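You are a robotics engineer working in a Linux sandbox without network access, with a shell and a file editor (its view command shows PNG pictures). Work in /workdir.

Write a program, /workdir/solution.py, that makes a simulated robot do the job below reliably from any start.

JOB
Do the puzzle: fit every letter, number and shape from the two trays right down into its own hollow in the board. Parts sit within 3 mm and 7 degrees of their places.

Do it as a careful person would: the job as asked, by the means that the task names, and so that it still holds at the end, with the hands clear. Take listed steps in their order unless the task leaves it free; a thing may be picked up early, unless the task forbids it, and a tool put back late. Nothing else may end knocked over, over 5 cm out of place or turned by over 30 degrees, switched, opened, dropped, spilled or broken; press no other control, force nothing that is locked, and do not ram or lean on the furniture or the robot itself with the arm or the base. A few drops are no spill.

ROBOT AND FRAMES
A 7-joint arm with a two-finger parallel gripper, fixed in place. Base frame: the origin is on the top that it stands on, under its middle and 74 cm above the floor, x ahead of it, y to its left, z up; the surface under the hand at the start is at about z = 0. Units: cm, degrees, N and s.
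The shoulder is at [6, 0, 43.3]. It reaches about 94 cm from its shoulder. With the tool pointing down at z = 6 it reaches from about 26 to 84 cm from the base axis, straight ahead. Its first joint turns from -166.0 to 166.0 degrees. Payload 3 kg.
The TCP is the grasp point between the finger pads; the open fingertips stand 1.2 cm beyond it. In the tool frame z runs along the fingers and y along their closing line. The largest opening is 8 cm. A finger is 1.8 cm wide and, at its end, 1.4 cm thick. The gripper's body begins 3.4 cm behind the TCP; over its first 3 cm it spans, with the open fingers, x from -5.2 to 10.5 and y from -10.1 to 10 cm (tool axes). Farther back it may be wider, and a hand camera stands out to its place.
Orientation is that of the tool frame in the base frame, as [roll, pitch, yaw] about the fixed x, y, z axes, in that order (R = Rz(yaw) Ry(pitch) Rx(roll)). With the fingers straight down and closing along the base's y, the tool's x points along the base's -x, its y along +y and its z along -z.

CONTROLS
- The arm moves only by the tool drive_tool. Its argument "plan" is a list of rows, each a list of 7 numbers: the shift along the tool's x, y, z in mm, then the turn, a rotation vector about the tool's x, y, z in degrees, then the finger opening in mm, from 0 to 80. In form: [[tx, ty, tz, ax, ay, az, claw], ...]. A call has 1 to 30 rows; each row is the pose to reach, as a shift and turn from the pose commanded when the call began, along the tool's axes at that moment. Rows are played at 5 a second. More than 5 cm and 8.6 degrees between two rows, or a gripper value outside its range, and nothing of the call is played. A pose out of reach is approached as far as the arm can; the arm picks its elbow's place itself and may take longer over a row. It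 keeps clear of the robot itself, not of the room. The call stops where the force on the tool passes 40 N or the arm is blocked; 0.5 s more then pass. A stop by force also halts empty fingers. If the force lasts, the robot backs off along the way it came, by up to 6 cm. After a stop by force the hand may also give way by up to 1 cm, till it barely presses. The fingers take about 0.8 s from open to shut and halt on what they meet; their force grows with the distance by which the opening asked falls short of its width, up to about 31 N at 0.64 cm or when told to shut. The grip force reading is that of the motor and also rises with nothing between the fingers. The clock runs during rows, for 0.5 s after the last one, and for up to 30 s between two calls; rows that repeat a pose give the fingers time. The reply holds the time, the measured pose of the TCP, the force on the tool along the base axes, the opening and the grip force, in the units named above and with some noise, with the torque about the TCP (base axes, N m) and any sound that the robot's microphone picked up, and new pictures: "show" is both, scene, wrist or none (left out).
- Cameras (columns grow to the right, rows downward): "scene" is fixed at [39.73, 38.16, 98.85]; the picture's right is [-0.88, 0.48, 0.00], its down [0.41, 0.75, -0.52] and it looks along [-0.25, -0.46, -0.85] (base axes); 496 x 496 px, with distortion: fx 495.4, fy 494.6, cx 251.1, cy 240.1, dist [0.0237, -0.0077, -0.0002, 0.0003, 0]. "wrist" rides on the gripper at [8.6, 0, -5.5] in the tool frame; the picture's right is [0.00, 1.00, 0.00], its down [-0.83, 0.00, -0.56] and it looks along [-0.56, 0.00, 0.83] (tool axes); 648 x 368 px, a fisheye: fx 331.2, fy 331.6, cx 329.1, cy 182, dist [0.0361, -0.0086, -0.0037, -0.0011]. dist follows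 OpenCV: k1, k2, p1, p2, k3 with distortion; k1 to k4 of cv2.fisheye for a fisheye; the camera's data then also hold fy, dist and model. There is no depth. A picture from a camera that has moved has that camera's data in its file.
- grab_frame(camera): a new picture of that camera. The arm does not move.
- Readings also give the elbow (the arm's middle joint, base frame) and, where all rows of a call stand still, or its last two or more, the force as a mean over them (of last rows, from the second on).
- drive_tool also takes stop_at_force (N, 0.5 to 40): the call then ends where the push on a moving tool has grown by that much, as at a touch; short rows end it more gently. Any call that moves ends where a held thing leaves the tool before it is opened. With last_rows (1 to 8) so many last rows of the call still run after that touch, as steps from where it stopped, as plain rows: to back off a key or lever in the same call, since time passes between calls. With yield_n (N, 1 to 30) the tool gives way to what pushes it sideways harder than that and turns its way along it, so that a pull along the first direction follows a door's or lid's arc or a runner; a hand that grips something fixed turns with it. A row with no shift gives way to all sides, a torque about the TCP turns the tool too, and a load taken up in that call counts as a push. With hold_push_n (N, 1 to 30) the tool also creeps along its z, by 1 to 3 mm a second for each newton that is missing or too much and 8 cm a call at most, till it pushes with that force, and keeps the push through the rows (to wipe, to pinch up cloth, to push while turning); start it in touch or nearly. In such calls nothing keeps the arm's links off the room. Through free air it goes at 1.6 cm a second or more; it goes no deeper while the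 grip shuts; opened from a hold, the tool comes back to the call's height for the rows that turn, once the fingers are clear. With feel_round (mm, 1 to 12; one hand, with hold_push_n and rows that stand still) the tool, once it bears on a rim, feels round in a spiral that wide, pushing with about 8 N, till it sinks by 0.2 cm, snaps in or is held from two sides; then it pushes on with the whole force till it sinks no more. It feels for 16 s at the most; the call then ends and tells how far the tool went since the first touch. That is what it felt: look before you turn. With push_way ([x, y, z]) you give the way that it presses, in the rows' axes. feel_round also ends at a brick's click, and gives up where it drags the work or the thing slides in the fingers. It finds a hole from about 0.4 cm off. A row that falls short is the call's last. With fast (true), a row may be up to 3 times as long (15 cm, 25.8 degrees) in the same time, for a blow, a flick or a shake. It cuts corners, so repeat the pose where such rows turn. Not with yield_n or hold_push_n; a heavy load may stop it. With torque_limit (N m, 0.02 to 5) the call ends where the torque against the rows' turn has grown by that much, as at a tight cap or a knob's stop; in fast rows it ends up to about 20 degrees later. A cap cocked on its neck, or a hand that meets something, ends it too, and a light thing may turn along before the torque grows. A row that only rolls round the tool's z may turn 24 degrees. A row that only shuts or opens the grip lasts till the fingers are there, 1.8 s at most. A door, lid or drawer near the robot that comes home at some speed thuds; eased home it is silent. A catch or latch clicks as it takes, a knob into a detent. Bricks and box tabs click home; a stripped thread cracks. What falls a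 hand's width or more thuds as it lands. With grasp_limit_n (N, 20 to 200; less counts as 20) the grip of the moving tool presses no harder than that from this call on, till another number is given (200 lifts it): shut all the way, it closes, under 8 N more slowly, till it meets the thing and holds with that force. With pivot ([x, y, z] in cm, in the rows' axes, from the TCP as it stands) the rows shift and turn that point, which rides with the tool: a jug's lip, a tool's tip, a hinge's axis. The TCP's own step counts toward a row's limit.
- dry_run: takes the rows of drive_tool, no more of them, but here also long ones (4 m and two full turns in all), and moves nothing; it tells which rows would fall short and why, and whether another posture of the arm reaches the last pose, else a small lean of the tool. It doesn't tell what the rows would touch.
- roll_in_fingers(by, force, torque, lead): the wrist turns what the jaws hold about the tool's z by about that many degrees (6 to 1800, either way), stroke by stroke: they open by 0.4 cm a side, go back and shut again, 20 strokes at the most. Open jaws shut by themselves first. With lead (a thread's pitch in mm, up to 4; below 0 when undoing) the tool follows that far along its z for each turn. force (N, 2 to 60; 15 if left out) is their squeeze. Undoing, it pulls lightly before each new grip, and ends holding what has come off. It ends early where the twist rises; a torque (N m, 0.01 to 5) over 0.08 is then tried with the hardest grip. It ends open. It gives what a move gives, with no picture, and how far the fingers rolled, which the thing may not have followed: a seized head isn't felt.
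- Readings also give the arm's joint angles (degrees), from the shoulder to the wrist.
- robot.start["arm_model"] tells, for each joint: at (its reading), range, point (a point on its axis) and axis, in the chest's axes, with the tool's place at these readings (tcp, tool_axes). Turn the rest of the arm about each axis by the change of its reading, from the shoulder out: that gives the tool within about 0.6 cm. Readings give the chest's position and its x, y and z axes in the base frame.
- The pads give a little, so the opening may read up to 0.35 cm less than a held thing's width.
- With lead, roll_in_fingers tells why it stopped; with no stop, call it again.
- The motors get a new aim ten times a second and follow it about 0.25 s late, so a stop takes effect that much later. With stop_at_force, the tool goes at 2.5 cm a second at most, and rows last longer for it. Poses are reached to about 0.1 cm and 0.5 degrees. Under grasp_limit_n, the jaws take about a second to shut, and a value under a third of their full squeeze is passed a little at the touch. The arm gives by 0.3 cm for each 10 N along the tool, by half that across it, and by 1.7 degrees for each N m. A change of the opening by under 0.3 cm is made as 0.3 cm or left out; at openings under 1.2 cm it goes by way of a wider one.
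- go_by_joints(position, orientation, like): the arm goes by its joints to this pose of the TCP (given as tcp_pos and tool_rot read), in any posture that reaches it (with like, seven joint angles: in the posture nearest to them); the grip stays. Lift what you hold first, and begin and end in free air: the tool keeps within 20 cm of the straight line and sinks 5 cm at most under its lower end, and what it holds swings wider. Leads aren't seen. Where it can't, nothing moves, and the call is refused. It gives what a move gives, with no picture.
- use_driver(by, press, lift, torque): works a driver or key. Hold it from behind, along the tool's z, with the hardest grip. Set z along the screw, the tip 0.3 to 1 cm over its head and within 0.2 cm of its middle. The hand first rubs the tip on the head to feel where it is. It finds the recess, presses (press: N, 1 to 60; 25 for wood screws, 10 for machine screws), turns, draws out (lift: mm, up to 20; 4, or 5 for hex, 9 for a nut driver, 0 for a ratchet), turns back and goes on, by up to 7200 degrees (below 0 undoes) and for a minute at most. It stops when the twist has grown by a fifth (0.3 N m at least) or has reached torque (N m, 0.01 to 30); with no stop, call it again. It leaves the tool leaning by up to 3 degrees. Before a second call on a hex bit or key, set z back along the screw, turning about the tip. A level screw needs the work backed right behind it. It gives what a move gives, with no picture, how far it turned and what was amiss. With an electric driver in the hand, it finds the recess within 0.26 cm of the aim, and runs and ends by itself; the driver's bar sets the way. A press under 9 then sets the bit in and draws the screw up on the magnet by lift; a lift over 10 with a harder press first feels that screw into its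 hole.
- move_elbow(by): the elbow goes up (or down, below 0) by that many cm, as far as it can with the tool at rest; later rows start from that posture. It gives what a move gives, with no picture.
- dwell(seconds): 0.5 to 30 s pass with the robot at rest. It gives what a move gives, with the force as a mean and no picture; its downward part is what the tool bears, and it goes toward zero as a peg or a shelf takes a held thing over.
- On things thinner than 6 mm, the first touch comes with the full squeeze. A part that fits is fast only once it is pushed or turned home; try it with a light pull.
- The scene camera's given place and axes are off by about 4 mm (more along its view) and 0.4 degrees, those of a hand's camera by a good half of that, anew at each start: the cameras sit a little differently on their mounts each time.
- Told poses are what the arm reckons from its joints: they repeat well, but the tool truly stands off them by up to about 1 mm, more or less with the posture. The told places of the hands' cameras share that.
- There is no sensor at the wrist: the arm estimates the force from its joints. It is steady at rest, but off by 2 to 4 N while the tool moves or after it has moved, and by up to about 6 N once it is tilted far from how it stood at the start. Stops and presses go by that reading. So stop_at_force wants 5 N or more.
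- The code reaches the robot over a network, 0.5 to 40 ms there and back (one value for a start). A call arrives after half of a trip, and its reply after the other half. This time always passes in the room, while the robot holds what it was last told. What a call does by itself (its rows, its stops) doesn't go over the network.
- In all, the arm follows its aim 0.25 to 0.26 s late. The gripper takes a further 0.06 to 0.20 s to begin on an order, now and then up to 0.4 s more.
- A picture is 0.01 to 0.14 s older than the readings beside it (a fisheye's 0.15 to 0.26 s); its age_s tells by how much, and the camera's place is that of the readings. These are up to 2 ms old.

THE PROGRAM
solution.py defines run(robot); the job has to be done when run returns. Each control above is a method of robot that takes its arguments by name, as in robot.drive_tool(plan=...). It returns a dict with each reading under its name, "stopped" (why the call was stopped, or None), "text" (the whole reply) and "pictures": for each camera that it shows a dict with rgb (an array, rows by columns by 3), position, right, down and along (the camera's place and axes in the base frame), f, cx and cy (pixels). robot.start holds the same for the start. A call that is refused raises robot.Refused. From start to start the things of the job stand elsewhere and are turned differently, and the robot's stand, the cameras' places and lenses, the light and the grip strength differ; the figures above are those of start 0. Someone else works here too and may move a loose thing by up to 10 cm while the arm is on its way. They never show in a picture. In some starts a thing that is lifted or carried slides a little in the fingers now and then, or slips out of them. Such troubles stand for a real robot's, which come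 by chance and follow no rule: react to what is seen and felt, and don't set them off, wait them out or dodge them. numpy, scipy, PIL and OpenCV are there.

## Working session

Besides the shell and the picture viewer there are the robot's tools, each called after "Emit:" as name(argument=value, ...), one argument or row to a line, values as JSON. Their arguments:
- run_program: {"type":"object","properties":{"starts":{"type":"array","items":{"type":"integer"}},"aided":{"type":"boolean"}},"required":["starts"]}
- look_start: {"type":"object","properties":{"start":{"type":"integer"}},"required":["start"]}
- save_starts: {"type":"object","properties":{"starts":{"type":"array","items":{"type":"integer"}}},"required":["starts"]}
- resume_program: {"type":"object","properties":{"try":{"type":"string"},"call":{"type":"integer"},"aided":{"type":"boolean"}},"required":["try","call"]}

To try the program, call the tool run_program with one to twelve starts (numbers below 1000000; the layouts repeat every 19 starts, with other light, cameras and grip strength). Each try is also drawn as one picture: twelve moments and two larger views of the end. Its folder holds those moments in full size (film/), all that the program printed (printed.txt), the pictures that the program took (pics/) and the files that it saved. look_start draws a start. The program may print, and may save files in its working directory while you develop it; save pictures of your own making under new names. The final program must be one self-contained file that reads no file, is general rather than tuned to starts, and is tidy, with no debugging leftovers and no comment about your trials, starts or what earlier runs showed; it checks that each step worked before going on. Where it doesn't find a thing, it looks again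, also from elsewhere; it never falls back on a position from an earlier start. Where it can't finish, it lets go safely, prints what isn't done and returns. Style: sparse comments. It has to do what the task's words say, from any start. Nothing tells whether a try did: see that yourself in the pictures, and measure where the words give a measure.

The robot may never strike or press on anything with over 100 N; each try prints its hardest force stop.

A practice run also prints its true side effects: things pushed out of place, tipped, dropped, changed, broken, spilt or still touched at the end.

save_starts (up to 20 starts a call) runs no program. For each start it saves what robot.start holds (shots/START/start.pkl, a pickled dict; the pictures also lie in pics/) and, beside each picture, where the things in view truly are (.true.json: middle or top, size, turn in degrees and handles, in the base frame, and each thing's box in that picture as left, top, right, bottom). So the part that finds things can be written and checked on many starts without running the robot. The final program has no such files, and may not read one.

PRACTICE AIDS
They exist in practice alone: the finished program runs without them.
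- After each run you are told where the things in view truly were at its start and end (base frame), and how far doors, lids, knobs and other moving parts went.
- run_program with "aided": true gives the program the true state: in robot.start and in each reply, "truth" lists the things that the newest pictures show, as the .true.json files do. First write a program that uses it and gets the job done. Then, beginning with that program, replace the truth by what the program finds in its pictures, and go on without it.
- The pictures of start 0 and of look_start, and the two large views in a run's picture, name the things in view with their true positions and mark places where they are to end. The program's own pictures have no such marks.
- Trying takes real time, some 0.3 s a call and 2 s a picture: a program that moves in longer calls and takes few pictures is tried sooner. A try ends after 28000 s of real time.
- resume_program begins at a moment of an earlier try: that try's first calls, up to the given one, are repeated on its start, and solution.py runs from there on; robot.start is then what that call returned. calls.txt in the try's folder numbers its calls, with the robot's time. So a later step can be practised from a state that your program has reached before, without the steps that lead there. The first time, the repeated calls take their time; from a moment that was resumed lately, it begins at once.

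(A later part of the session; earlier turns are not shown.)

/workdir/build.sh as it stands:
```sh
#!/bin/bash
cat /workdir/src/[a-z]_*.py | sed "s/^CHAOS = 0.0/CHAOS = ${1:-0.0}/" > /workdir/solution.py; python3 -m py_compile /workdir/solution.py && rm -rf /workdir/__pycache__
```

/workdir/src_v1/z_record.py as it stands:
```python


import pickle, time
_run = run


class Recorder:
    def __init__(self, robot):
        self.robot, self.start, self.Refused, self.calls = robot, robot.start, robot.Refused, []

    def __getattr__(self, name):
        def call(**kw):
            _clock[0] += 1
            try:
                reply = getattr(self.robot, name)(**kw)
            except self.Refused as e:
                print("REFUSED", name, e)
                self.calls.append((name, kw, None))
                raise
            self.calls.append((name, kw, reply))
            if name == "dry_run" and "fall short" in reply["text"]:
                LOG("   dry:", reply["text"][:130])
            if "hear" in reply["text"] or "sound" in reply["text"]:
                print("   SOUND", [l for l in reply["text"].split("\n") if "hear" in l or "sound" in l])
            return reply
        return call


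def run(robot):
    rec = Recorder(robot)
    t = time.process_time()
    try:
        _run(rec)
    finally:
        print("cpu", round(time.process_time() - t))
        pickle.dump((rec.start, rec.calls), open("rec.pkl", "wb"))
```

```bash
cd /workdir; cat src/c_arm.py; cat src/e_log.py src/z_record.py
```

```text
# ---------------------------------------------------------------- the arm

SHOULDER = np.array([6.0, 0.0, 43.3])
PLATE = (np.eye(4), (-20, -12.6, 7.3), (15.1, 22.6, 10))
COLUMN = (np.eye(4), (-8, -7, 10), (13, 7, 50))
FLIP = np.diag([-1.0, 1.0, -1.0, 1.0])
OPEN = 8.0
CAMERA = np.array([8.6, 0.0, -5.5])
CAMERA_AXIS = np.array([-0.56, 0.0, 0.83])
HAND = np.vstack([
    lattice([-2.1, 2.1], np.linspace(-10.1, 10.1, 17), [-3.4]),
    lattice([-2.6, 2.6], np.linspace(-10.1, 10.1, 9), [-6.4, -9.4]),
    lattice([-5.2, -3.9, -2.6], [-2.1, -0.7, 0.7, 2.1], [-5.0, -8.8]),
    [(x, y, z) for x, z in ((7.2, -6.3), (9.4, -5), (10.5, -6.7), (8.4, -8.3), (5, -8)) for y in (-1.4, 0, 1.4)],
])


class Setback(Exception):
    """A step did not work out; the job looks again and goes on."""


def tool_frame(xyz, yaw, lean=0.0, roll=0.0):
    """Fingers down and the camera behind them along the yaw; a lean lifts the camera."""
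    return frame(xyz, yaw, lean, roll) @ FLIP


def tool_angles(pose):
    roll, lean, yaw = Rotation.from_matrix((pose @ FLIP)[:3, :3]).as_euler("xyz", degrees=True)
    return yaw, lean, roll


def bearing(xyz):
    return float(np.degrees(np.arctan2(xyz[1], xyz[0] - SHOULDER[0])))


def twist(pose):
    """The tool's yaw against the arm's, which the last joint has to supply."""
    return wrap(tool_angles(pose)[0] - bearing(pose[:3, 3]), -135)


def finger_points(opening):
    one = lattice(np.linspace(-0.9, 0.9, 5), [0, 0.7, 1.4], [1.2, 0.4, -0.4, -1.2, -2.2])
    one[:, 1] = opening / 2 + one[:, 1] * (1 + 0.35 * np.maximum(0, -0.4 - one[:, 2]))
    return np.vstack([one, one * [1, -1, 1]])


def finger_boxes(pose, opening):
    inner = opening / 2 + 0.12
    boxes = []
    for side in (pose, pose @ frame(yaw=180)):
        boxes.append((side, (-1.05, inner, -0.9), (1.05, inner + 1.5, 1.3)))
        boxes.append((side, (-1.3, inner + 0.2, -3.6), (1.3, inner + 2.9, -0.7)))
    return boxes


def stand_clearance(pose):
    points = apply(pose, HAND)
    plate = np.linalg.norm(points - np.clip(points, PLATE[1], PLATE[2]), axis=1)
    column = np.hypot(points[:, 0] - SHOULDER[0], points[:, 1]) - np.interp(points[:, 2], [14, 24, 32], [7, 6, 10])
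    return min(plate.min(), column.min())


def stretch(pose):
    """The distance from shoulder to wrist, which the arm can vary from 20 to 71."""
    way = apply(pose, [0, 0, -20.7]) - SHOULDER
    along = way @ pose[:3, 2]
    return float(np.hypot(along, np.linalg.norm(way - along * pose[:3, 2]) - 8.8))


def strain(pose):
    """How awkward a tool pose is for the arm; infinite where it cannot be taken."""
    clear, length, turn = stand_clearance(pose), stretch(pose), twist(pose)
    if clear < 0.1 or not 20.5 < length < 70.5 or not -112 < turn < 195:
        return np.inf
    return 0.8 * max(0, 2 - clear) + 0.3 * max(0, 26 - length, length - 66) + 0.5 * (turn / 90) ** 2


def route(start, goal, cruise):
    """Waypoints at or above the cruising height that swing out round the robot's stand."""
    a, b = (np.array([*p[:2, 3], max(p[2, 3], cruise), twist(p), *tool_angles(p)[1:]]) for p in (start, goal))
    count = int(max(np.linalg.norm(b[:3] - a[:3]) / 7, np.abs(b[3:] - a[3:]).max() / 25)) + 1
    poses = [raised(start, a[2] - start[2, 3])]
    for share in np.arange(1, count) / count:
        *xyz, turn, lean, roll = a + (b - a) * share
        way = bearing(xyz)
        pose = tool_frame(xyz, way + turn, lean, roll)
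        while stand_clearance(pose) < 2.5 or stretch(pose) < 24:
            pose = shifted(pose, frame(yaw=way)[:3, 0])
        poses.append(pose)
    return poses + [raised(goal, b[2] - goal[2, 3]), goal]


def split(start, poses, step):
    rows = []
    for pose in poses:
        turn = turn_between(start, pose)
        count = int(max(distance(start, pose) / step, np.linalg.norm(turn) / 8)) + 1
        change = np.array([*(pose - start)[:3, 3], *(start[:3, :3] @ turn)])
        rows += [nudged(start, change * k / count) for k in range(1, count + 1)]
        start = pose
    return rows


class Arm:
    def __init__(self, robot):
        self.robot = robot
        self.claw = OPEN
        self.holding = False
        self.read(robot.start)

    def read(self, reply):
        roll, pitch, yaw = reply["tool_rot"]
        self.stopped = reply.get("stopped")
        self.pose = frame(reply["tcp_pos"], yaw, pitch, roll)
        self.opening = reply["gripper_width"]
        if self.holding and self.opening < self.claw + 0.25:
            self.holding = False
            raise Setback("it slipped out of the fingers")

    def rows(self, poses):
        return [[*(10 * apply(inverse(self.pose), pose[:3, 3])).tolist(), *turn_between(self.pose, pose).tolist(),
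                 10.0 * float(np.clip(self.claw, 0, OPEN))] for pose in poses]

    def play(self, poses, step, **options):
        """Go through the poses in short steps; True unless something stopped the arm."""
        rows = split(self.pose, poses, step)
        for first in range(0, len(rows), 20):
            try:
                self.read(self.robot.drive_tool(plan=self.rows(rows[first:first + 20]), **options))
            except self.robot.Refused as refusal:
                raise Setback(f"a move was refused: {refusal}") from None
            if self.stopped:
                return False
        return True

    def feel(self, poses, step):
        """Go through the poses until a light touch; True if there was none."""
        return self.play(poses, step, stop_at_force=7)

    def move(self, poses, step=3.5):
        if not self.play(poses + poses[-1:], step):
            raise Setback(f"a move was {self.stopped}")
        if 0.3 < distance(self.pose, poses[-1]) < 3:
            self.play(poses[-1:], step)
        if distance(self.pose, poses[-1]) > 0.6:
            raise Setback("a pose was out of reach")

    def can_follow(self, poses):
        try:
            return "fall short" not in self.robot.dry_run(plan=self.rows(poses[-30:]))["text"]
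        except self.robot.Refused:
            return False

    def set_claw(self, opening):
        self.claw = opening
        self.holding = False
        self.play([self.pose] * 3, 1)

    def raise_elbow(self):
        with suppress(self.robot.Refused):
            self.read(self.robot.move_elbow(by=20))

    def picture(self, camera):
        return self.robot.grab_frame(camera=camera)["pictures"][camera]


import builtins
_log = open("log.txt", "w")
_clock = [0, 0.0]


def LOG(*items):
    def show(v):
        if isinstance(v, (tuple, list, np.ndarray)):
            return "[" + " ".join(show(x) for x in v) + "]"
        return f"{v:.2f}" if isinstance(v, (float, np.floating)) else str(v)
    builtins.print(f"{_clock[0]:3d}", *map(show, items), file=_log, flush=True)


def print(*items):
    LOG("!!", *items)
    builtins.print(*items)


import pickle, time
_run = run
CHAOS = 0.0
_jobs = []
_init = Job.__init__


def _new_init(self, robot):
    _init(self, robot)
    _jobs.append(self)


Job.__init__ = _new_init


class Recorder:
    def __init__(self, robot):
        self.robot, self.start, self.Refused, self.calls = robot, robot.start, robot.Refused, []
        self.rng = np.random.default_rng(int(abs(sum(robot.start["tcp_pos"])) * 100))
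        self.snaps, self.drops = {}, {}

    def chaos(self, kw):
        job = _jobs[0]
        T, arm, plan = job.table, job.arm, kw["plan"]
        if not arm.holding or len(plan) < 8 or "stop_at_force" in kw or np.linalg.norm(plan[-1][:3]) < 90:
            return None
        if self.drops.get(T.held.name, 0) >= 1 or self.rng.random() > CHAOS:
            return None
        self.drops[T.held.name] = 1
        near = []
        for k, row in enumerate(plan):
            p = apply(arm.pose, np.array(row[:3]) / 10)
            d = min([np.hypot(*(p - pose[:3, 3])[:2]) for _, pose in T.pieces()] + [99])
            near.append(3.0 if 1.5 < d < 4.2 else 0.5)
        near = np.array(near)
        k = int(self.rng.choice(len(plan), p=near / near.sum()))
        rows = [list(r) for r in plan[:k + 1]] + [plan[k][:6] + [min(80, plan[k][6] + 20)]] * 4 + [plan[k]] * 3
        LOG("CHAOS drop", T.held.name, "row", k, "of", len(plan))
        return dict(plan=rows)

    def __getattr__(self, name):
        def call(**kw):
            _clock[0] += 1
            hit = CHAOS and name == "drive_tool" and self.chaos(kw)
            try:
                reply = getattr(self.robot, name)(**(hit or kw))
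            except self.Refused as e:
                print("REFUSED", name, e)
                self.calls.append((name, kw, None))
                raise
            self.calls.append((name, kw, reply))
            if name == "grab_frame":
                T = _jobs[0].table
                self.snaps[_clock[0]] = dict(mount=T.mount, board=T.board, seated=[s.name for s in T.seated], hold=T.hold,
                                             held=T.held and T.held.name, loose={s.name: p for s, p in T.loose.items()})
                for t in reply.get("truth", []):
                    if t.get("tilt") and "piece" in t["name"]:
                        LOG("      truth", t["name"], t["centre"], t["yaw"], t["tilt"])
            if name == "dry_run" and "fall short" in reply["text"]:
                LOG("   dry:", reply["text"][:130])
            if "hear" in reply["text"] or "sound" in reply["text"]:
                LOG("   SOUND", [l for l in reply["text"].split("\n") if "hear" in l or "sound" in l])
            return reply
        return call


def run(robot):
    rec = Recorder(robot)
    t = time.process_time()
    try:
        _run(rec)
    finally:
        print("cpu", round(time.process_time() - t))
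        pickle.dump(({**rec.start, "snaps": rec.snaps}, rec.calls), open("rec.pkl", "wb"))
```

```bash
cd /workdir; sed -n 1,420p src/d_job.py
```

```text
# ---------------------------------------------------------------- what is where

ROOM_BEHIND_BOARD = 28.0
SEATED_TOP = BOARD_TOP - HOLLOW_DEPTH + THICK
LOOSE = (1.0, 1.0, 0.5, 6, 6, 15)
LEVEL = (1.0, 1.0, 0.04, 0.2, 0.2, 15)
SEARCH_PLACES = [(-33, 0), (33, 0), (0, 0), (-33, 9), (-33, -9), (33, -9), (33, 9), (12, 18), (-12, 18),
                 (-50, 0), (50, 0), (-15, -18), (15, -18)]


class Table:
    """The board and the pieces, as last seen by the hand's camera."""

    def __init__(self, arm):
        self.arm = arm
        self.shapes = make_shapes()
        self.mount = np.eye(4)
        self.board = None
        self.room = None
        self.seated = set()
        self.loose = {}
        self.stray_views = {}
        self.tray_places = {}
        self.held = None
        self.hold = None

    def missing(self):
        return [shape for shape in self.shapes if shape not in self.seated]

    def seat(self, shape):
        return frame(self.board[:3, 3], heading(self.board)) @ shape.home

    def pieces(self, but=None):
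        poses = {**self.loose, **{shape: self.seat(shape) for shape in self.seated}}
        return [(shape, pose) for shape, pose in poses.items() if shape is not but]

    def forget(self, shape):
        self.seated.discard(shape)
        self.stray_views.pop(shape, None)
        self.loose.pop(shape, None)

    def over_board(self, points, margin=0.0):
        return (np.abs(apply(inverse(self.board), points)[..., :2]) < BOARD_HALF + margin).all(axis=-1)

    def screens(self, shape):
        """The boxes that can hide parts of a piece."""
        slab = (self.board, (*-BOARD_HALF, -BOARD_TOP), (*BOARD_HALF, -0.2))
        return [slab] + [other.box(pose, -0.15) for other, pose in self.pieces(shape)]

    def lookalikes(self, shape):
        """The known things of a piece's colour: the other pieces and the floors of hollows."""
        return ([apply(pose, other.body) for other, pose in self.pieces(shape) if other.colour == shape.colour]
                + [apply(self.seat(other), at_height(other.rim_loop, HOLLOW_DEPTH))
                   for other in self.missing() if other.colour == shape.colour])

    def effort(self, tool):
        """The arm's strain, plus a price for leaning toward whatever stands behind the table."""
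        if self.room is None:
            return strain(tool)
        reach = apply(self.room @ tool, [(0, 0, -29), (0, 6, -5), (0, -6, -5), (6, 0, -6)])[:, 1].max() + 4.5
        over = max(0, reach - ROOM_BEHIND_BOARD)
        return strain(tool) + over ** 2 / 3 if over < 4 else np.inf

    def route(self, goal):
        """A way to the goal on which the hand and its load just clear all pieces."""
        load = [HAND, finger_points(OPEN)] + ([apply(self.hold, self.held.body)] if self.held else [])
        hang = max(-(np.vstack(load) @ pose[2, :3]).min() for pose in (self.arm.pose, goal))
        top = max([SEATED_TOP] + [apply(pose, shape.body)[:, 2].max() for shape, pose in self.loose.items()])
        return route(self.arm.pose, goal, top + 0.9 + hang)

    def travel(self, goal):
        self.arm.move(self.route(goal))

    def look(self):
        boxes = [PLATE, COLUMN, *finger_boxes(self.arm.pose, self.arm.opening)]
        return View(self.arm.picture("wrist"), self.mount, boxes)

    def look_at(self, point, span, swing=0, lean=25):
        """A view of a point from about that far, from the least awkward pose."""
        options = []
        patch = point + lattice([-3, 3], [-3, 3], [0])
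        for turn, more, back in lattice([0, -25, 25, -50, 50], [0, -12, 12, -25], [0, 4, -4, 8, -8, -14]):
            pose = tool_frame((0, 0, 0), bearing(point) + swing + turn, lean + more)
            aim = point + back * frame(yaw=bearing(point))[:3, 0]
            pose[:3, 3] = aim - apply(pose, CAMERA + span * CAMERA_AXIS)
            pose[2, 3] = max(pose[2, 3], 8)
            cost = abs(turn) / 40 + abs(more) / 20 + abs(back) * 7 / span
            cost += hidden(patch, apply(pose, CAMERA), [PLATE]).sum()
            options.append((cost + self.effort(pose), pose))
        for cost, pose in sorted(options, key=lambda option: option[0])[:12]:
            if np.isfinite(cost) and self.arm.can_follow(self.route(pose)):
                self.travel(pose)
                return self.look()
        raise Setback("a place could not be looked at")

    def look_aside(self, point):
        """A second view of a point from a step to the side, for depth."""
        step = 0.4 * np.linalg.norm(apply(self.arm.pose, CAMERA) - point)
        way = frame(yaw=tool_angles(self.arm.pose)[0])[:3, 1]
        options = [shifted(self.arm.pose, side * step * way + (0, 0, 0.5)) for side in (-1, 1)]

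        def cost(pose):
            aside = abs((pose[:3, 3] - point) @ way)
            return self.effort(pose) + aside / step + 3 * hidden(point[None], apply(pose, CAMERA), [PLATE])[0]

        for pose in sorted(options, key=cost):
            if np.isfinite(cost(pose)) and self.arm.can_follow([pose]):
                self.arm.move([pose])
                return self.look()
        raise Setback("there is no room for a second view")

    def board_by_pieces(self, view, rough):
        """The board's pose from the pieces seated in it, or None."""
        homes, places = [], []
        for shape in self.seated:
            guess = rough @ shape.home
            guess = shifted(guess, match_outline(view, shape, [guess])[1][0])
            seen = fit_piece([view], shape, guess, LEVEL, (5, 3, 2), [(rough, (-30, -30, -2), (30, 30, -0.2))])
            if seen.support > 0.6:
                homes.append(shape.home[:2, 3] @ [1, 1j])
                places.append(seen.pose[:2, 3] @ [1, 1j])
        homes, places = np.array(homes), np.array(places)
        while len(homes) >= 4:
            yaw = np.angle(np.vdot(homes - homes.mean(), places - places.mean()))
            origins = places - homes * np.exp(1j * yaw)
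            misfit = np.abs(origins - origins.mean())
            if misfit.max() < 0.3:
                return frame((origins.mean().real, origins.mean().imag, BOARD_TOP), np.degrees(yaw))
            homes, places = np.delete(homes, misfit.argmax()), np.delete(places, misfit.argmax())
        return None

    def board_guesses(self):
        yield self.board
        yield spot_board(View(self.arm.picture("scene"), boxes=[PLATE, COLUMN]), self.shapes)
        for way in (0, -45, 45, -85, 85):
            with suppress(Setback):
                yield spot_board(self.look_at(apply(frame(yaw=way), (36, 0, 0)), 36), self.shapes)

    def find_board(self):
        """Locate the board afresh, and return the view that shows it."""
        for guess in self.board_guesses():
            if guess is None:
                continue
            if self.board is None:
                self.room = inverse(guess)
            view = self.look_at(guess[:3, 3], 28, lean=30)
            rough = spot_board(view, self.shapes)
            for start in (rough, guess):
                if start is None:
                    continue
                found = self.board_by_pieces(view, start)
                if found is None:
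                    seen = fit_board(view, start, self.missing(), (1, 1, 0.3, 0.3, 0.3, 3), (9, 6, 4, 2, 2))
                    found = seen.pose if seen.support > 0.5 and seen.count > 150 else None
                if found is not None:
                    LOG("board", found[:3, 3], heading(found), None if self.board is None else (found - self.board)[:3, 3])
                    self.board = frame((*found[:2, 3], BOARD_TOP), heading(found))
                    return view
        raise Setback("the board was not found")

    def calibrate(self):
        views = [self.find_board()]
        for span, swing, lean in ((20, -55, 25), (19, 0, 5), (20, 55, 25)):
            views.append(self.look_at(self.board[:3, 3], span, swing, lean))
        mount, seen = calibrate(views, self.board, self.shapes)
        LOG("calibrate", mount[:3, 3], turn_between(np.eye(4), mount), seen.pose[:3, 3], heading(seen.pose), seen[1:])
        if seen.support < 0.85:
            raise Setback("the views of the board do not agree")
        self.mount, self.board = mount, seen.pose

    def track_board(self, view, spread, reaches):
        """Refit the board to the empty hollows in view; False when they are not where expected."""
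        boxes = [shape.box(pose) for shape, pose in self.pieces()] + [self.held.box(self.arm.pose @ self.hold)]
        seen = fit_board(view, frame(self.board[:3, 3], heading(self.board)), self.missing(), spread, reaches, boxes)
        LOG("  board", seen.pose[:3, 3] - self.board[:3, 3], heading(seen.pose) - heading(self.board), seen[1:])
        if seen.support < 0.65 or seen.count < 30:
            return False
        self.board = seen.pose
        return True

    def in_view(self, view, shape, pose):
        return view.shows(apply(pose, at_height(shape.outline[::4], THICK))).mean() > 0.7

    def fit_flat(self, view, shape, guess, reaches):
        level = frame((*guess[:2, 3], TRAY_FLOOR), heading(guess))
        return fit_piece([view], shape, level, LEVEL, reaches, self.screens(shape))

    def search_flat(self, view, shape):
        """The best match for a piece that lies flat beside the board."""
        best = Sighting(None, 0.0, 0)
        for point in blobs(view, shape, TRAY_FLOOR + THICK / 2, self.lookalikes(shape)):
            if not self.over_board(point):
                guesses = [frame(point - CENTRE, yaw) for yaw in np.arange(0, 360 / shape.turns, 6)]
                gains, shifts = match_outline(view, shape, guesses)
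                guess = shifted(guesses[gains.argmax()], shifts[gains.argmax()])
                if gains.max() > 0.5 * shape.area and self.in_view(view, shape, guess):
                    seen = self.fit_flat(view, shape, guess, (8, 5, 3, 2))
                    LOG("    blob", shape.name, point, gains.max() / shape.area, seen[1:])
                    best = max(best, seen, key=lambda s: s.support)
        return best

    def note_pieces(self, view):
        """Update the pieces in the trays from a view; those gone from their places are forgotten."""
        flat = [shape for shape in self.missing() if shape not in self.stray_views and shape is not self.held]
        unseen = []
        for shape in flat:
            if shape in self.loose and self.in_view(view, shape, self.loose[shape]):
                seen = self.fit_flat(view, shape, self.loose.pop(shape), (7, 4, 2, 2))
                if seen.support > 0.7:
                    self.loose[shape] = seen.pose
                    continue
                LOG("    gone", shape.name, seen[1:])
            unseen.append(shape)
        for shape in unseen:
            seen = self.search_flat(view, shape)
            if seen.support > 0.7:
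                self.loose[shape] = seen.pose
                self.tray_places.setdefault(shape, seen.pose[:2, 3])

    def is_home(self, shape, pose):
        seat = shape.nearest(self.seat(shape), pose)
        off = apply(pose, CENTRE) - apply(seat, CENTRE)
        return np.hypot(*off[:2]) < 0.3 and abs(off[2]) < 0.22 and slant(pose) < 3.5 and angle_between(pose, seat) < 8

    def check_seat(self, views, shape):
        """Whether two views show the piece down on the floor of its hollow."""
        seat = self.seat(shape)
        seen = fit_piece(views, shape, seat, (0.2, 0.2, 0.4, 5, 5, 4), (7, 4, 2, 2), self.screens(shape))
        LOG("  check", shape.name, apply(seen.pose, CENTRE) - apply(seat, CENTRE), turn_between(seat, seen.pose), seen[1:])
        self.forget(shape)
        if seen.count > 1 and seen.support > 0.65 and self.is_home(shape, seen.pose):
            self.seated.add(shape)
        return shape in self.seated

    def examine(self, shape, point):
        """Look closely for a piece near a point, however it may lie; True when found."""
        point = np.array([*point[:2], SEATED_TOP])
        views = [self.look_at(point, 20), self.look_aside(point)]
        self.forget(shape)
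        if np.linalg.norm(self.seat(shape)[:3, 3] - point) < 9 and self.check_seat(views, shape):
            return True
        screens, lookalikes = self.screens(shape), self.lookalikes(shape)
        centres = sorted(blobs(views[0], shape, SEATED_TOP, lookalikes), key=lambda p: np.linalg.norm(p - point))
        best = Sighting(None, 0.0, 0)
        for slants, margin in (((0, 15, 30), 0), ((45, 60, 75, 90), 0), ((110, 130, 150, 165, 180), 0.15)):
            for centre in [p for p in centres[:2] if np.linalg.norm(p - point) < 12] + [point]:
                if best.support < 0.8:
                    seen = search_pose(views, shape, centre, slants, screens, lookalikes)
                    LOG("    search", slants[0], centre, seen[1:], seen.pose is not None and (seen.pose[:3, 3], slant(seen.pose)))
                    if seen.count > 1 and seen.support > best.support + margin:
                        best = seen
        if best.support < 0.55:
            return False
        LOG("  found", shape.name, apply(best.pose, CENTRE), heading(best.pose), slant(best.pose), best[1:])
        self.loose[shape], self.stray_views[shape] = best.pose, views
        return True

    def known(self, shape):
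        return shape in self.loose or shape in self.seated

    def survey(self, wanted, near=None):
        """Look where the pieces were, over the trays, then farther afield, until all are found."""
        points = [apply(self.board, (*place, 0)) for place in SEARCH_PLACES]
        if near is not None:
            points = [near] + sorted(points, key=lambda point: np.linalg.norm(point - near))
        for count, point in enumerate(points):
            if all(self.known(shape) for shape in wanted):
                return
            try:
                view = self.look_at(np.array([*point[:2], BOARD_TOP]), 27, lean=20)
                self.note_pieces(view)
                for shape in wanted if count > 1 or near is not None else ():
                    for spot in blobs(view, shape, SEATED_TOP, self.lookalikes(shape))[:3]:
                        if not self.known(shape) and np.linalg.norm(spot - point) < 22:
                            self.examine(shape, spot)
            except Setback as trouble:
                print(f"while searching, {trouble}")
                self.arm.raise_elbow()

    def confirm(self, view, shape):
        """Bring a loose piece's pose up to date; False if it is no longer there."""
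        if shape in self.stray_views:
            views = self.stray_views[shape] + [view]
            seen = fit_piece(views, shape, self.loose[shape], (0.3, 0.3, 0.3, 4, 4, 4), (6, 3, 2), self.screens(shape))
            LOG("  confirm", (seen.pose - self.loose[shape])[:3, 3], angle_between(seen.pose, self.loose[shape]), seen[1:])
            self.loose[shape] = seen.pose
            if seen.support < 0.4:
                self.forget(shape)
        self.note_pieces(view)
        return shape in self.loose

    def see_held(self, view):
        """Measure how the piece sits in the fingers now."""
        shape, guess = self.held, self.arm.pose @ self.hold
        axes = frame(yaw=tool_angles(self.arm.pose)[0])[:3, :3]
        seen = fit_piece([view], shape, guess, (0.4, 0.2, 0.15, 0.7, 3, 8), (7, 4, 2, 2), axes=axes)
        if seen.support < 0.85:
            guesses = [turned(raised(guess, drop), axes @ [0, pitch, yaw])
                       for drop, pitch, yaw in lattice([0, -0.5], np.arange(-40, 41, 8), np.arange(-24, 25, 6))]
            gains, shifts = match_outline(view, shape, guesses, lookalikes=self.lookalikes(shape))
            for k in np.argsort(-gains)[:6]:
                again = fit_piece([view], shape, shifted(guesses[k], shifts[k]), (0.5, 0.5, 0.5, 1.5, 8, 8),
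                                  (9, 6, 4, 2, 2), axes=axes)
                if again.support > seen.support + 0.03:
                    seen = again
        LOG("  held", axes.T @ (seen.pose - guess)[:3, 3], axes.T @ guess[:3, :3] @ turn_between(guess, seen.pose), seen[1:])
        if seen.support < 0.55:
            raise Setback("it cannot be made out in the fingers")
        self.hold = inverse(self.arm.pose) @ seen.pose


# ---------------------------------------------------------------- the job

BITE = 1.15
LIFT = 3.0
LEANS = (0, 10, 20, 30, 38, 45)
AIMS = [(0, 0), (0, 0), (0.08, 0), (-0.08, 0), (0, 0.08), (0, -0.08)]

Plan = namedtuple("Plan", "cost pick hold width seat")


def hold_of(grip, flip, lean):
    """The piece's pose in the tool's frame."""
    t = np.radians(lean)
    above = 1.2 * abs(np.cos(t)) + 0.9 * abs(np.sin(t)) - BITE
    tcp = (0.2 * np.clip(lean / 20, -1, 1), 0, THICK + above if abs(lean) <= 90 else -above)
    return inverse(frame((*grip.middle, 0), grip.angle + flip) @ tool_frame(tcp, 0, lean))


def stand_off(tool):
    """The pose from which the camera has a clear view of the place under the tool."""
    return shifted(tool, apply(frame(yaw=tool_angles(tool)[0]), (4.5, 0, LIFT + 0.5)))


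def drawn_back(tool, by):
    """The tool moved as nearly upward as its pads can slide."""
    up = np.array([0, 0, 1]) - tool[2, 1] * tool[:3, 1]
    return shifted(tool, by * up / np.linalg.norm(up))


class Job:
    def __init__(self, robot):
        self.arm = Arm(robot)
        self.table = Table(self.arm)
        self.misses = []
        self.last_seen = {}

    def leeway(self, points, but):
        """The least distance of points from the other pieces."""
        return min([shape.clearance(apply(inverse(pose), points)).min() for shape, pose in self.table.pieces(but)
                    if np.linalg.norm(points - pose[:3, 3], axis=1).min() < 5] + [2.0])

    def station_cost(self, shape, pose, hold, opening):
        """The price of taking or leaving a piece at this pose with this hold."""
        table, tool = self.table, pose @ inverse(hold)
        _, lean, roll = tool_angles(tool)
        if not -41 < lean < 47 or abs(roll) > 30:
            return np.inf
        cost = table.effort(tool)
        if np.isfinite(cost):
            cost = max(cost, table.effort(raised(tool, LIFT)), table.effort(stand_off(tool)))
        hand, fingers = apply(tool, HAND), apply(tool, finger_points(opening))
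        floor = np.where(table.over_board(fingers, 0.15), BOARD_TOP + 0.05, TRAY_FLOOR + 0.05)
        if not np.isfinite(cost) or hand[:, 2].min() < BOARD_TOP + 0.3 or (fingers[:, 2] < floor).any():
            return np.inf
        leeway = self.leeway(np.vstack([fingers, hand]), shape)
        if leeway < 0.08:
            return np.inf
        blind = [hidden(apply(tool, [(0, 0, 1)]), apply(p, CAMERA), [PLATE])[0] for p in (stand_off(tool), tool)]
        missed = sum(distance(tool, other) < 1.5 and abs(tool[:3, 1] @ other[:3, 1]) > 0.95 for other in self.misses)
        return (cost + 3 * max(0, 0.6 - leeway) + 3 * blind[0] + 0.5 * blind[1] + 4 * missed
                + abs(lean - 20) / 50 + abs(roll) / 10)

    def stations(self, shape, poses, hold, opening):
        options = [(self.station_cost(shape, pose, hold, opening), pose) for pose in poses]
        return sorted((option for option in options if np.isfinite(option[0])), key=lambda option: option[0])

    def reachable(self, tool):
        return self.arm.can_follow(self.table.route(stand_off(tool)) + [raised(tool, LIFT), tool])

    def plans(self, shape, pose):
        """Ways to take a piece from a pose, best first; those without a seat only serve to move it."""
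        leans = LEANS if slant(pose) < 5 else range(-175, 180, 10)
        found = []
        for grip in shape.grips:
            for flip, lean in lattice([0] if shape.turns % 2 == 0 else [0, 180], leans):
                hold = hold_of(grip, flip, lean)
                picks = []
                for like in shape.alike(pose):
                    # The pads square up a piece that is rolled against them a little.
                    yaw, _, roll = tool_angles(like @ inverse(hold))
                    picks.append(turned(like, frame(yaw=yaw)[:3, 0] * -np.clip(roll, -10, 10)))
                picks = self.stations(shape, picks, hold, grip.width + 1.0)[:3]
                seats = picks and self.stations(shape, shape.alike(self.table.seat(shape)), hold, grip.width + 0.7)[:3]
                aside = 7 + max(0, abs(lean) - 40) / 4
                for cost, pick in picks:
                    found += [Plan(grip.cost + cost + more, pick, hold, grip.width, seat)
                              for more, seat in [*seats, (aside, None)]]
        return sorted(found, key=lambda plan: plan.cost)

    def choose(self, shape):
        """The best plan whose two ends the arm can reach."""
        tried = {}

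        def within_reach(tool):
            if tool.tobytes() not in tried and len(tried) < 60:
                tried[tool.tobytes()] = self.reachable(tool)
            return tried.get(tool.tobytes(), False)

        for plan in self.plans(shape, self.table.loose[shape]):
            if all(within_reach(pose @ inverse(plan.hold)) for pose in (plan.seat, plan.pick) if pose is not None):
                LOG("plan", shape.name, plan.cost, plan.width, tool_angles(plan.pick @ inverse(plan.hold)),
                    plan.seat is not None and tool_angles(plan.seat @ inverse(plan.hold))[:2], "dry runs", len(tried))
                return plan
        raise Setback("no grip reaches it")

    def approach(self, shape):
        """Stand off the piece with a plan that a fresh look confirms."""
```

```bash
cd /workdir; sed -n '421,$p' src/d_job.py
```

```text
        table = self.table
        for _ in range(3):
            before, plan = table.loose[shape], self.choose(shape)
            self.last_seen[shape] = before[:3, 3]
            self.arm.claw = OPEN
            table.travel(stand_off(plan.pick @ inverse(plan.hold)))
            if not table.confirm(table.look(), shape):
                break
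            now = shape.nearest(table.loose[shape], before)
            pick = now @ inverse(before) @ plan.pick
            LOG("  seen", now[:3, 3], heading(now), slant(now), "moved", (now - before)[:3, 3])
            if (distance(now, before) < 1.0 and angle_between(now, before) < 10
                    and np.isfinite(self.station_cost(shape, pick, plan.hold, plan.width + 0.9))):
                return plan._replace(pick=pick)
        raise Setback("it does not lie where it was seen")

    def take(self, shape, plan):
        arm, table, tool = self.arm, self.table, plan.pick @ inverse(plan.hold)
        arm.claw = plan.width + 1.0
        arm.move([drawn_back(tool, LIFT)])
        arm.feel([drawn_back(tool, 0.6), tool], 0.5)
        if distance(arm.pose, tool) > 0.45:
            self.misses.append(tool)
            table.forget(shape)
            raise Setback("the fingers met something on the way down")
        hold = inverse(arm.pose) @ plan.pick
        hold[1, 3] = plan.hold[1, 3]
        table.forget(shape)
        # Just enough for the full squeeze, so that empty fingers cannot shut into a fallen piece.
        arm.set_claw(plan.width - 0.85)
        LOG("  grip", arm.opening - plan.width, "off", arm.pose[:3, 3] - tool[:3, 3])
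        if not -0.45 < arm.opening - plan.width < 0.3:
            self.misses.append(tool)
            arm.set_claw(plan.width + 1.0)
            raise Setback("the grip missed")
        arm.holding, table.held, table.hold = True, shape, hold
        arm.move([raised(tool, LIFT), raised(tool, LIFT), stand_off(tool)], step=1.5)

    def fit_in(self, shape, seat):
        """Carry the held piece to its hollow and lower it to the floor."""
        arm, table = self.arm, self.table

        def goal():
            return shape.nearest(table.seat(shape), seat) @ inverse(table.hold)

        for aim in AIMS:
            table.travel(stand_off(goal()))
            view = table.look()
            table.see_held(view)
            if not table.track_board(view, (0.3, 0.3, 0.05, 0.1, 0.1, 0.3), (8, 4, 2, 2)):
                table.find_board()
                continue
            if not np.isfinite(self.station_cost(shape, goal() @ table.hold, table.hold, arm.opening + 0.5)):
                raise Setback("it needs another grip")
            arm.move([raised(goal(), LIFT)] * 2, step=1.5)
            if arm.feel([raised(goal(), HOLLOW_DEPTH + 0.7)], 0.6):
                table.track_board(table.look(), (0.05, 0.05, 0.03, 0.1, 0.1, 0.1), (3, 2))
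                tool = shifted(goal(), (*aim, 0))
                for height in (0.4, 0.2):
                    arm.play([raised(tool, HOLLOW_DEPTH + height)] * 2, 1)
                LOG("  hover", arm.pose[:3, 3] - tool[:3, 3], tool[:3, :3] @ turn_between(tool, arm.pose))
                arm.feel([raised(tool, -0.2)], 0.1)
                LOG("  push", aim, arm.pose[:3, 3] - tool[:3, 3], bool(arm.stopped))
                if arm.pose[2, 3] - tool[2, 3] < 0.25:
                    return
            arm.move([raised(goal(), LIFT)] * 2 + [stand_off(goal())], step=1.5)
        raise Setback("it does not go into its hollow")

    def let_go(self):
        """Open just enough, and draw back."""
        arm, table, tool = self.arm, self.table, self.arm.pose
        self.last_seen[table.held] = apply(tool @ table.hold, CENTRE)
        table.held = None
        arm.set_claw(max(arm.opening, arm.claw + 0.75) + 0.75)
        arm.move([raised(tool, LIFT)], step=1.0)
        arm.claw = OPEN
        arm.move([stand_off(tool)])

    def parking_pose(self, shape):
        """A free place in a tray where the held piece can be left as flat as the hold allows."""
        table, options = self.table, []
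        across = np.degrees(np.arctan2(table.hold[1, 1], table.hold[1, 0])) - 90
        for tilt in (0, 15, -15, 28, -28, 90, -90, 100, -100):
            for place, yaw in product(table.tray_places.values(), range(0, 360, 30)):
                pose = frame(yaw=yaw, pitch=tilt) @ frame(yaw=-across)
                body = apply(pose, shape.body)
                pose = shifted(pose, (*(place - body.mean(axis=0)[:2]), TRAY_FLOOR - body[:, 2].min()))
                cost = self.station_cost(shape, pose, table.hold, self.arm.opening + 0.8)
                if np.isfinite(cost):
                    crowded = 2 - self.leeway(apply(pose, shape.body), shape)
                    if crowded < 1.5:
                        options.append((cost + crowded + distance(pose, self.arm.pose) / 40, pose))
            if options:
                break
        within_reach = (pose for _, pose in sorted(options, key=lambda option: option[0])[:15]
                        if self.reachable(pose @ inverse(table.hold)))
        first = None
        for pose in within_reach:
            first = pose if first is None else first
            if slant(pose) > 5 or any(plan.seat is not None for plan in self.plans(shape, pose)[:1]):
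                return pose
        return first

    def put_down(self):
        """Leave the held piece in a tray, or failing that right below the hand."""
        arm, table = self.arm, self.table
        with suppress(Setback):
            pose = self.parking_pose(table.held)
            if pose is not None:
                LOG("  park", pose[:3, 3], heading(pose), slant(pose))
                tool = pose @ inverse(table.hold)
                table.travel(stand_off(tool))
                arm.move([raised(tool, LIFT)] * 2, step=1.5)
        with suppress(Setback):
            if arm.holding:
                lowest = apply(arm.pose @ table.hold, table.held.body)[:, 2].min()
                arm.feel([raised(arm.pose, -lowest - 0.3)], 0.3)
        self.let_go()

    def recover(self):
        """Get the hand empty and clear after a setback."""
        arm, table = self.arm, self.table
        with suppress(Setback):
            if arm.holding:
                arm.play([raised(arm.pose, max(0, 6.3 - arm.pose[2, 3]))], 1)
                self.put_down()
        with suppress(Setback):
            if table.held:
                self.let_go()
        with suppress(Setback):
            arm.play([raised(arm.pose, np.clip(9 - arm.pose[2, 3], 0, LIFT))], 1)
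            arm.claw = OPEN
            arm.raise_elbow()

    def locate(self, shape):
        table, near = self.table, self.last_seen.get(shape)
        if near is not None:
            with suppress(Setback):
                table.examine(shape, near)
        table.survey([shape], near)
        if not table.known(shape):
            raise Setback("it was not found")

    def do_piece(self, shape):
        table = self.table
        if not table.known(shape):
            self.locate(shape)
        if shape in table.seated:
            return
        plan = self.approach(shape)
        self.take(shape, plan)
        if plan.seat is None:
            self.put_down()
            return
        self.fit_in(shape, plan.seat)
        self.let_go()
        if not table.check_seat([table.look(), table.look_aside(self.last_seen[shape])], shape):
            raise Setback("it is not seen down in its hollow")

    def inspect(self):
        """Look over the whole board once more, and closely at any piece in doubt."""
        table = self.table
        views = [table.find_board(), table.look_aside(table.board[:3, 3])]
        for shape in [shape for shape in table.shapes if shape in table.seated]:
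            if not table.check_seat(views, shape):
                self.last_seen[shape] = table.seat(shape)[:3, 3]
        for shape in table.missing():
            if shape in self.last_seen and not table.known(shape):
                table.examine(shape, self.last_seen[shape])

    def attempt(self, step, name):
        try:
            step()
            return True
        except Setback as trouble:
            print(f"{name}: {trouble}")
            self.recover()
            return False

    def solve(self):
        table = self.table
        if not any(self.attempt(table.calibrate, "board") for _ in range(3)):
            return
        table.survey(table.shapes)
        for _ in range(3):
            for shape in sorted(table.missing(), key=lambda shape: shape.home[1, 3]):
                for _ in range(5):
                    if shape not in table.seated:
                        self.attempt(lambda: self.do_piece(shape), shape.name)
            self.attempt(self.inspect, "last look")
            if not table.missing():
                return


def run(robot):
    job = Job(robot)
    try:
        job.solve()
    finally:
        job.recover()
        left = [shape.name for shape in job.table.missing()]
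        print("Not in their hollows: " + ", ".join(left) if left else "All pieces are in their hollows.")
```

```bash
cd /workdir; ./build.sh; ls runs; cat dev/rec.py; cat dev/plantest.py; cat dev/stat.sh; cat dev/lib.py; nproc
```

```text
002_start4
003_start2
004_start2
006_start2
007_start1
007_start4
007_start5
007_start8
008_start3
008_start6
from lib import *
from PIL import Image
def load(run):
    d=glob.glob(f'/workdir/runs/{run}*')[0]
    return pickle.load(open(d+'/rec.pkl','rb'))
def pic(calls,i):
    r=calls[i-1][2]
    return list(r['pictures'].values())[0]
def tool(calls,i):
    while 'tool_rot' not in (calls[i-1][2] or {}): i-=1
    r=calls[i-1][2]; ro,p,y=r['tool_rot']; return frame(r['tcp_pos'],y,p,ro)
def sheet(ims,cols=2,path='/workdir/dev/t.png',scale=1):
    ims=[np.asarray(i).clip(0,255).astype(np.uint8) for i in ims]
    h=max(i.shape[0] for i in ims); w=max(i.shape[1] for i in ims)
    rows=(len(ims)+cols-1)//cols
    out=np.zeros((rows*h,cols*w,3),np.uint8)
    for k,i in enumerate(ims): out[k//cols*h:k//cols*h+i.shape[0],k%cols*w:k%cols*w+i.shape[1]]=i
    if scale!=1: out=cv2.resize(out,None,fx=scale,fy=scale,interpolation=cv2.INTER_AREA if scale<1 else cv2.INTER_CUBIC)
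    Image.fromarray(out).save(path)
def show(calls,ids,**k):
    ims=[]
    for i in ids:
        im=np.array(pic(calls,i)['rgb']).copy(); cv2.putText(im,str(i),(5,20),0,0.7,(0,0,255),2); ims.append(im)
    sheet(ims,**k)
def dump(calls,a,b):
    for i in range(a,b+1):
        n,kw,r=calls[i-1]
        if r and 'tcp_pos' in r and n!='grab_frame':
            T=tool(calls,i)
            print(i,n[:5],len(kw.get('plan',[])),r['clock'],r['tcp_pos'],np.round(tool_angles(T),1),'F',r['force'],'w',r['gripper_width'],r['grasp_force'],(r['stopped'] or '')[:60])
if __name__=='__main__':
    st,calls=load(sys.argv[1])
    if sys.argv[2]=='d': dump(calls,int(sys.argv[3]),int(sys.argv[4]))
    else: show(calls,[int(a) for a in sys.argv[2:]])
S={s.name:s for s in make_shapes()}
def view(calls,i,mount):
    T=tool(calls,i); j=i
    while 'gripper_width' not in (calls[j-1][2] or {}): j-=1
    r=calls[j-1][2]
    return View(pic(calls,i),mount,[PLATE,COLUMN,*finger_boxes(T,r['gripper_width'])])
def recal(calls):
    ids=[i+1 for i,c in enumerate(calls) if c[0]=='grab_frame' and c[1]['camera']=='wrist'][:4]
    vs=[view(calls,i,np.eye(4)) for i in ids]; sh=list(S.values())
    b=fit_board(vs[0],spot_board(vs[0],sh),sh,(1,1,.3,.3,.3,3),(9,6,4,2,2)).pose
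    m,seen=calibrate(vs,frame((*b[:2,3],BOARD_TOP),heading(b)),sh)
    return m,seen.pose
def overlay(v,items,zoom=4,half=70,centre=None):
    c=v.project(apply(items[0][1],(0,0,1))) if centre is None else np.array(centre)
    x0,y0=np.round(c-half).astype(int)
    M=np.array([[zoom,0,-x0*zoom],[0,zoom,-y0*zoom]],float)
    im=cv2.warpAffine(v.rgb.astype(np.uint8),M,(2*half*zoom,)*2,flags=cv2.INTER_CUBIC)
    for (s,p),col in zip(items,[(255,255,255),(0,255,255),(255,0,0),(0,0,0)]*5):
        pts,n,outer=visible_edges(v,s,p,())
        for q,o in zip(v.project(apply(p,pts)),outer):
            cv2.circle(im,tuple(np.round((q-[x0,y0])*zoom).astype(int)),1,col,-1 if o else 1)
    return im
class Dummy:
    def __init__(s,T): s.pose=T
def table(st,calls,i):
    sn=st['snaps'][i]; T=Table.__new__(Table); T.shapes=list(S.values()); T.mount=sn['mount']; T.board=sn['board']
    T.seated={S[n] for n in sn['seated']}; T.loose={S[n]:p for n,p in sn['loose'].items()}; T.stray_views={}; T.tray_places={}
    T.held=S.get(sn['held']); T.hold=sn['hold']; T.arm=Dummy(tool(calls,i)); T.room=inverse(T.board)
    return T
def edges_overlay(v,s,pose,boxes=(),zoom=4,half=75,reach=2):
    c=v.project(apply(pose,(0,0,1))); x0,y0=np.round(c-half).astype(int)
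    im=cv2.warpAffine(v.rgb.astype(np.uint8),np.array([[zoom,0,-x0*zoom],[0,zoom,-y0*zoom]],float),(2*half*zoom,)*2,flags=cv2.INTER_CUBIC)
    e=piece_edges(v,s,pose,reach,boxes)
    if e is None: return im
    pts,pix,ac,found,outer=e; q=v.project(apply(pose,pts)); m=((q-pix)*ac).sum(1)
    for a,f,o,mm in zip(q,found,outer,m):
        col=(255,255,255) if f and abs(mm)<1.3 else (0,255,255) if f else (0,0,255)
        cv2.circle(im,tuple(np.round((a-[x0,y0])*zoom).astype(int)),2 if o else 1,col,-1)
    return im
from lib import *
import sol
sol.LOG=lambda *a:None
class R:
    Refused=Exception
    def __init__(s,st): s.start=st
    def dry_run(s,plan): return {'text':'ok'}
for n in map(int,sys.argv[1:]) if len(sys.argv)>1 else range(19):
    th={}
    for f in glob.glob(f'/workdir/shots/{n}/pics/*.true.json')+glob.glob(f'/workdir/shots/{[k for k in range(100,119) if k%19==n][0]}/pics/*.true.json'):
        for t in json.load(open(f))['things']: th.setdefault(t['name'],t)
    j=Job(R(start(n))); T=j.table; b=th['puzzle board']; T.board=frame((*b['centre'][:2],1.6),b['yaw']); T.room=inverse(T.board)
    for s in T.shapes:
        if LONG[s.name]+' piece' in th: T.loose[s]=true_pose(th[LONG[s.name]+' piece'],s)
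    out=[];t0=time.time()
    for s in sorted(T.loose,key=lambda s:s.home[1,3]):
        try:
            p=j.choose(s); out.append(f"{s.name}:{p.cost:.1f}/{tool_angles(p.pick@inverse(p.hold))[1]:.0f}"+('' if p.seat is not None else 'PARK'))
        except Setback: out.append(s.name+':NONE')
        T.forget(s); T.seated.add(s)
    print(n,' '.join(out),f'{time.time()-t0:.0f}s')
python3 - "$@" <<'PY'
import re,sys,glob,numpy as np
H=[];P=[]
for pat in sys.argv[1:]:
  for f in sorted(glob.glob(f'/workdir/runs/{pat}*/log.txt')):
    name='';first=True
    for l in open(f):
        w=l.split()
        if len(w)>2 and w[1]=='plan': name=w[2];first=True
        v=[float(x) for x in re.findall(r'-?\d+\.?\d*',l)]
        if len(w)>1 and w[1]=='held':
            if abs(v[3])>0.2 or max(abs(v[4]),abs(v[5]))>3 or abs(v[6])>5 or v[7]<0.8: print(f.split('/')[-2],name,l.strip())
            H.append(v[1:8])
        if len(w)>1 and w[1]=='push' and w[2][0]=='[': P.append(v[5])
H=np.array(H); P=np.array(P); print(len(H),'held sd',H.std(0).round(2),'pushes',len(P),'on rim',(P>0.25).sum())
PY
import sys, glob, pickle, json, time
src=''.join(open(f).read() for f in sorted(glob.glob('/workdir/src/[a-y]_*.py')))
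open('/workdir/dev/sol.py','w').write(src)
from sol import *
from cam import start, truth
LONG={'A':'capital a','B':'capital b','C':'capital c','a':'small a','b':'small b','c':'small c','1':'number one','2':'number two','3':'number three','circle':'circle','triangle':'triangle','square':'square','star':'star'}
def true_pose(t,s):
    o={'triangle':-.6,'star':-.22}.get(s.name,0)
    return frame((*t['centre'][:2],t['centre'][2]-1),t['yaw'])@frame((0,o,0))
2
```

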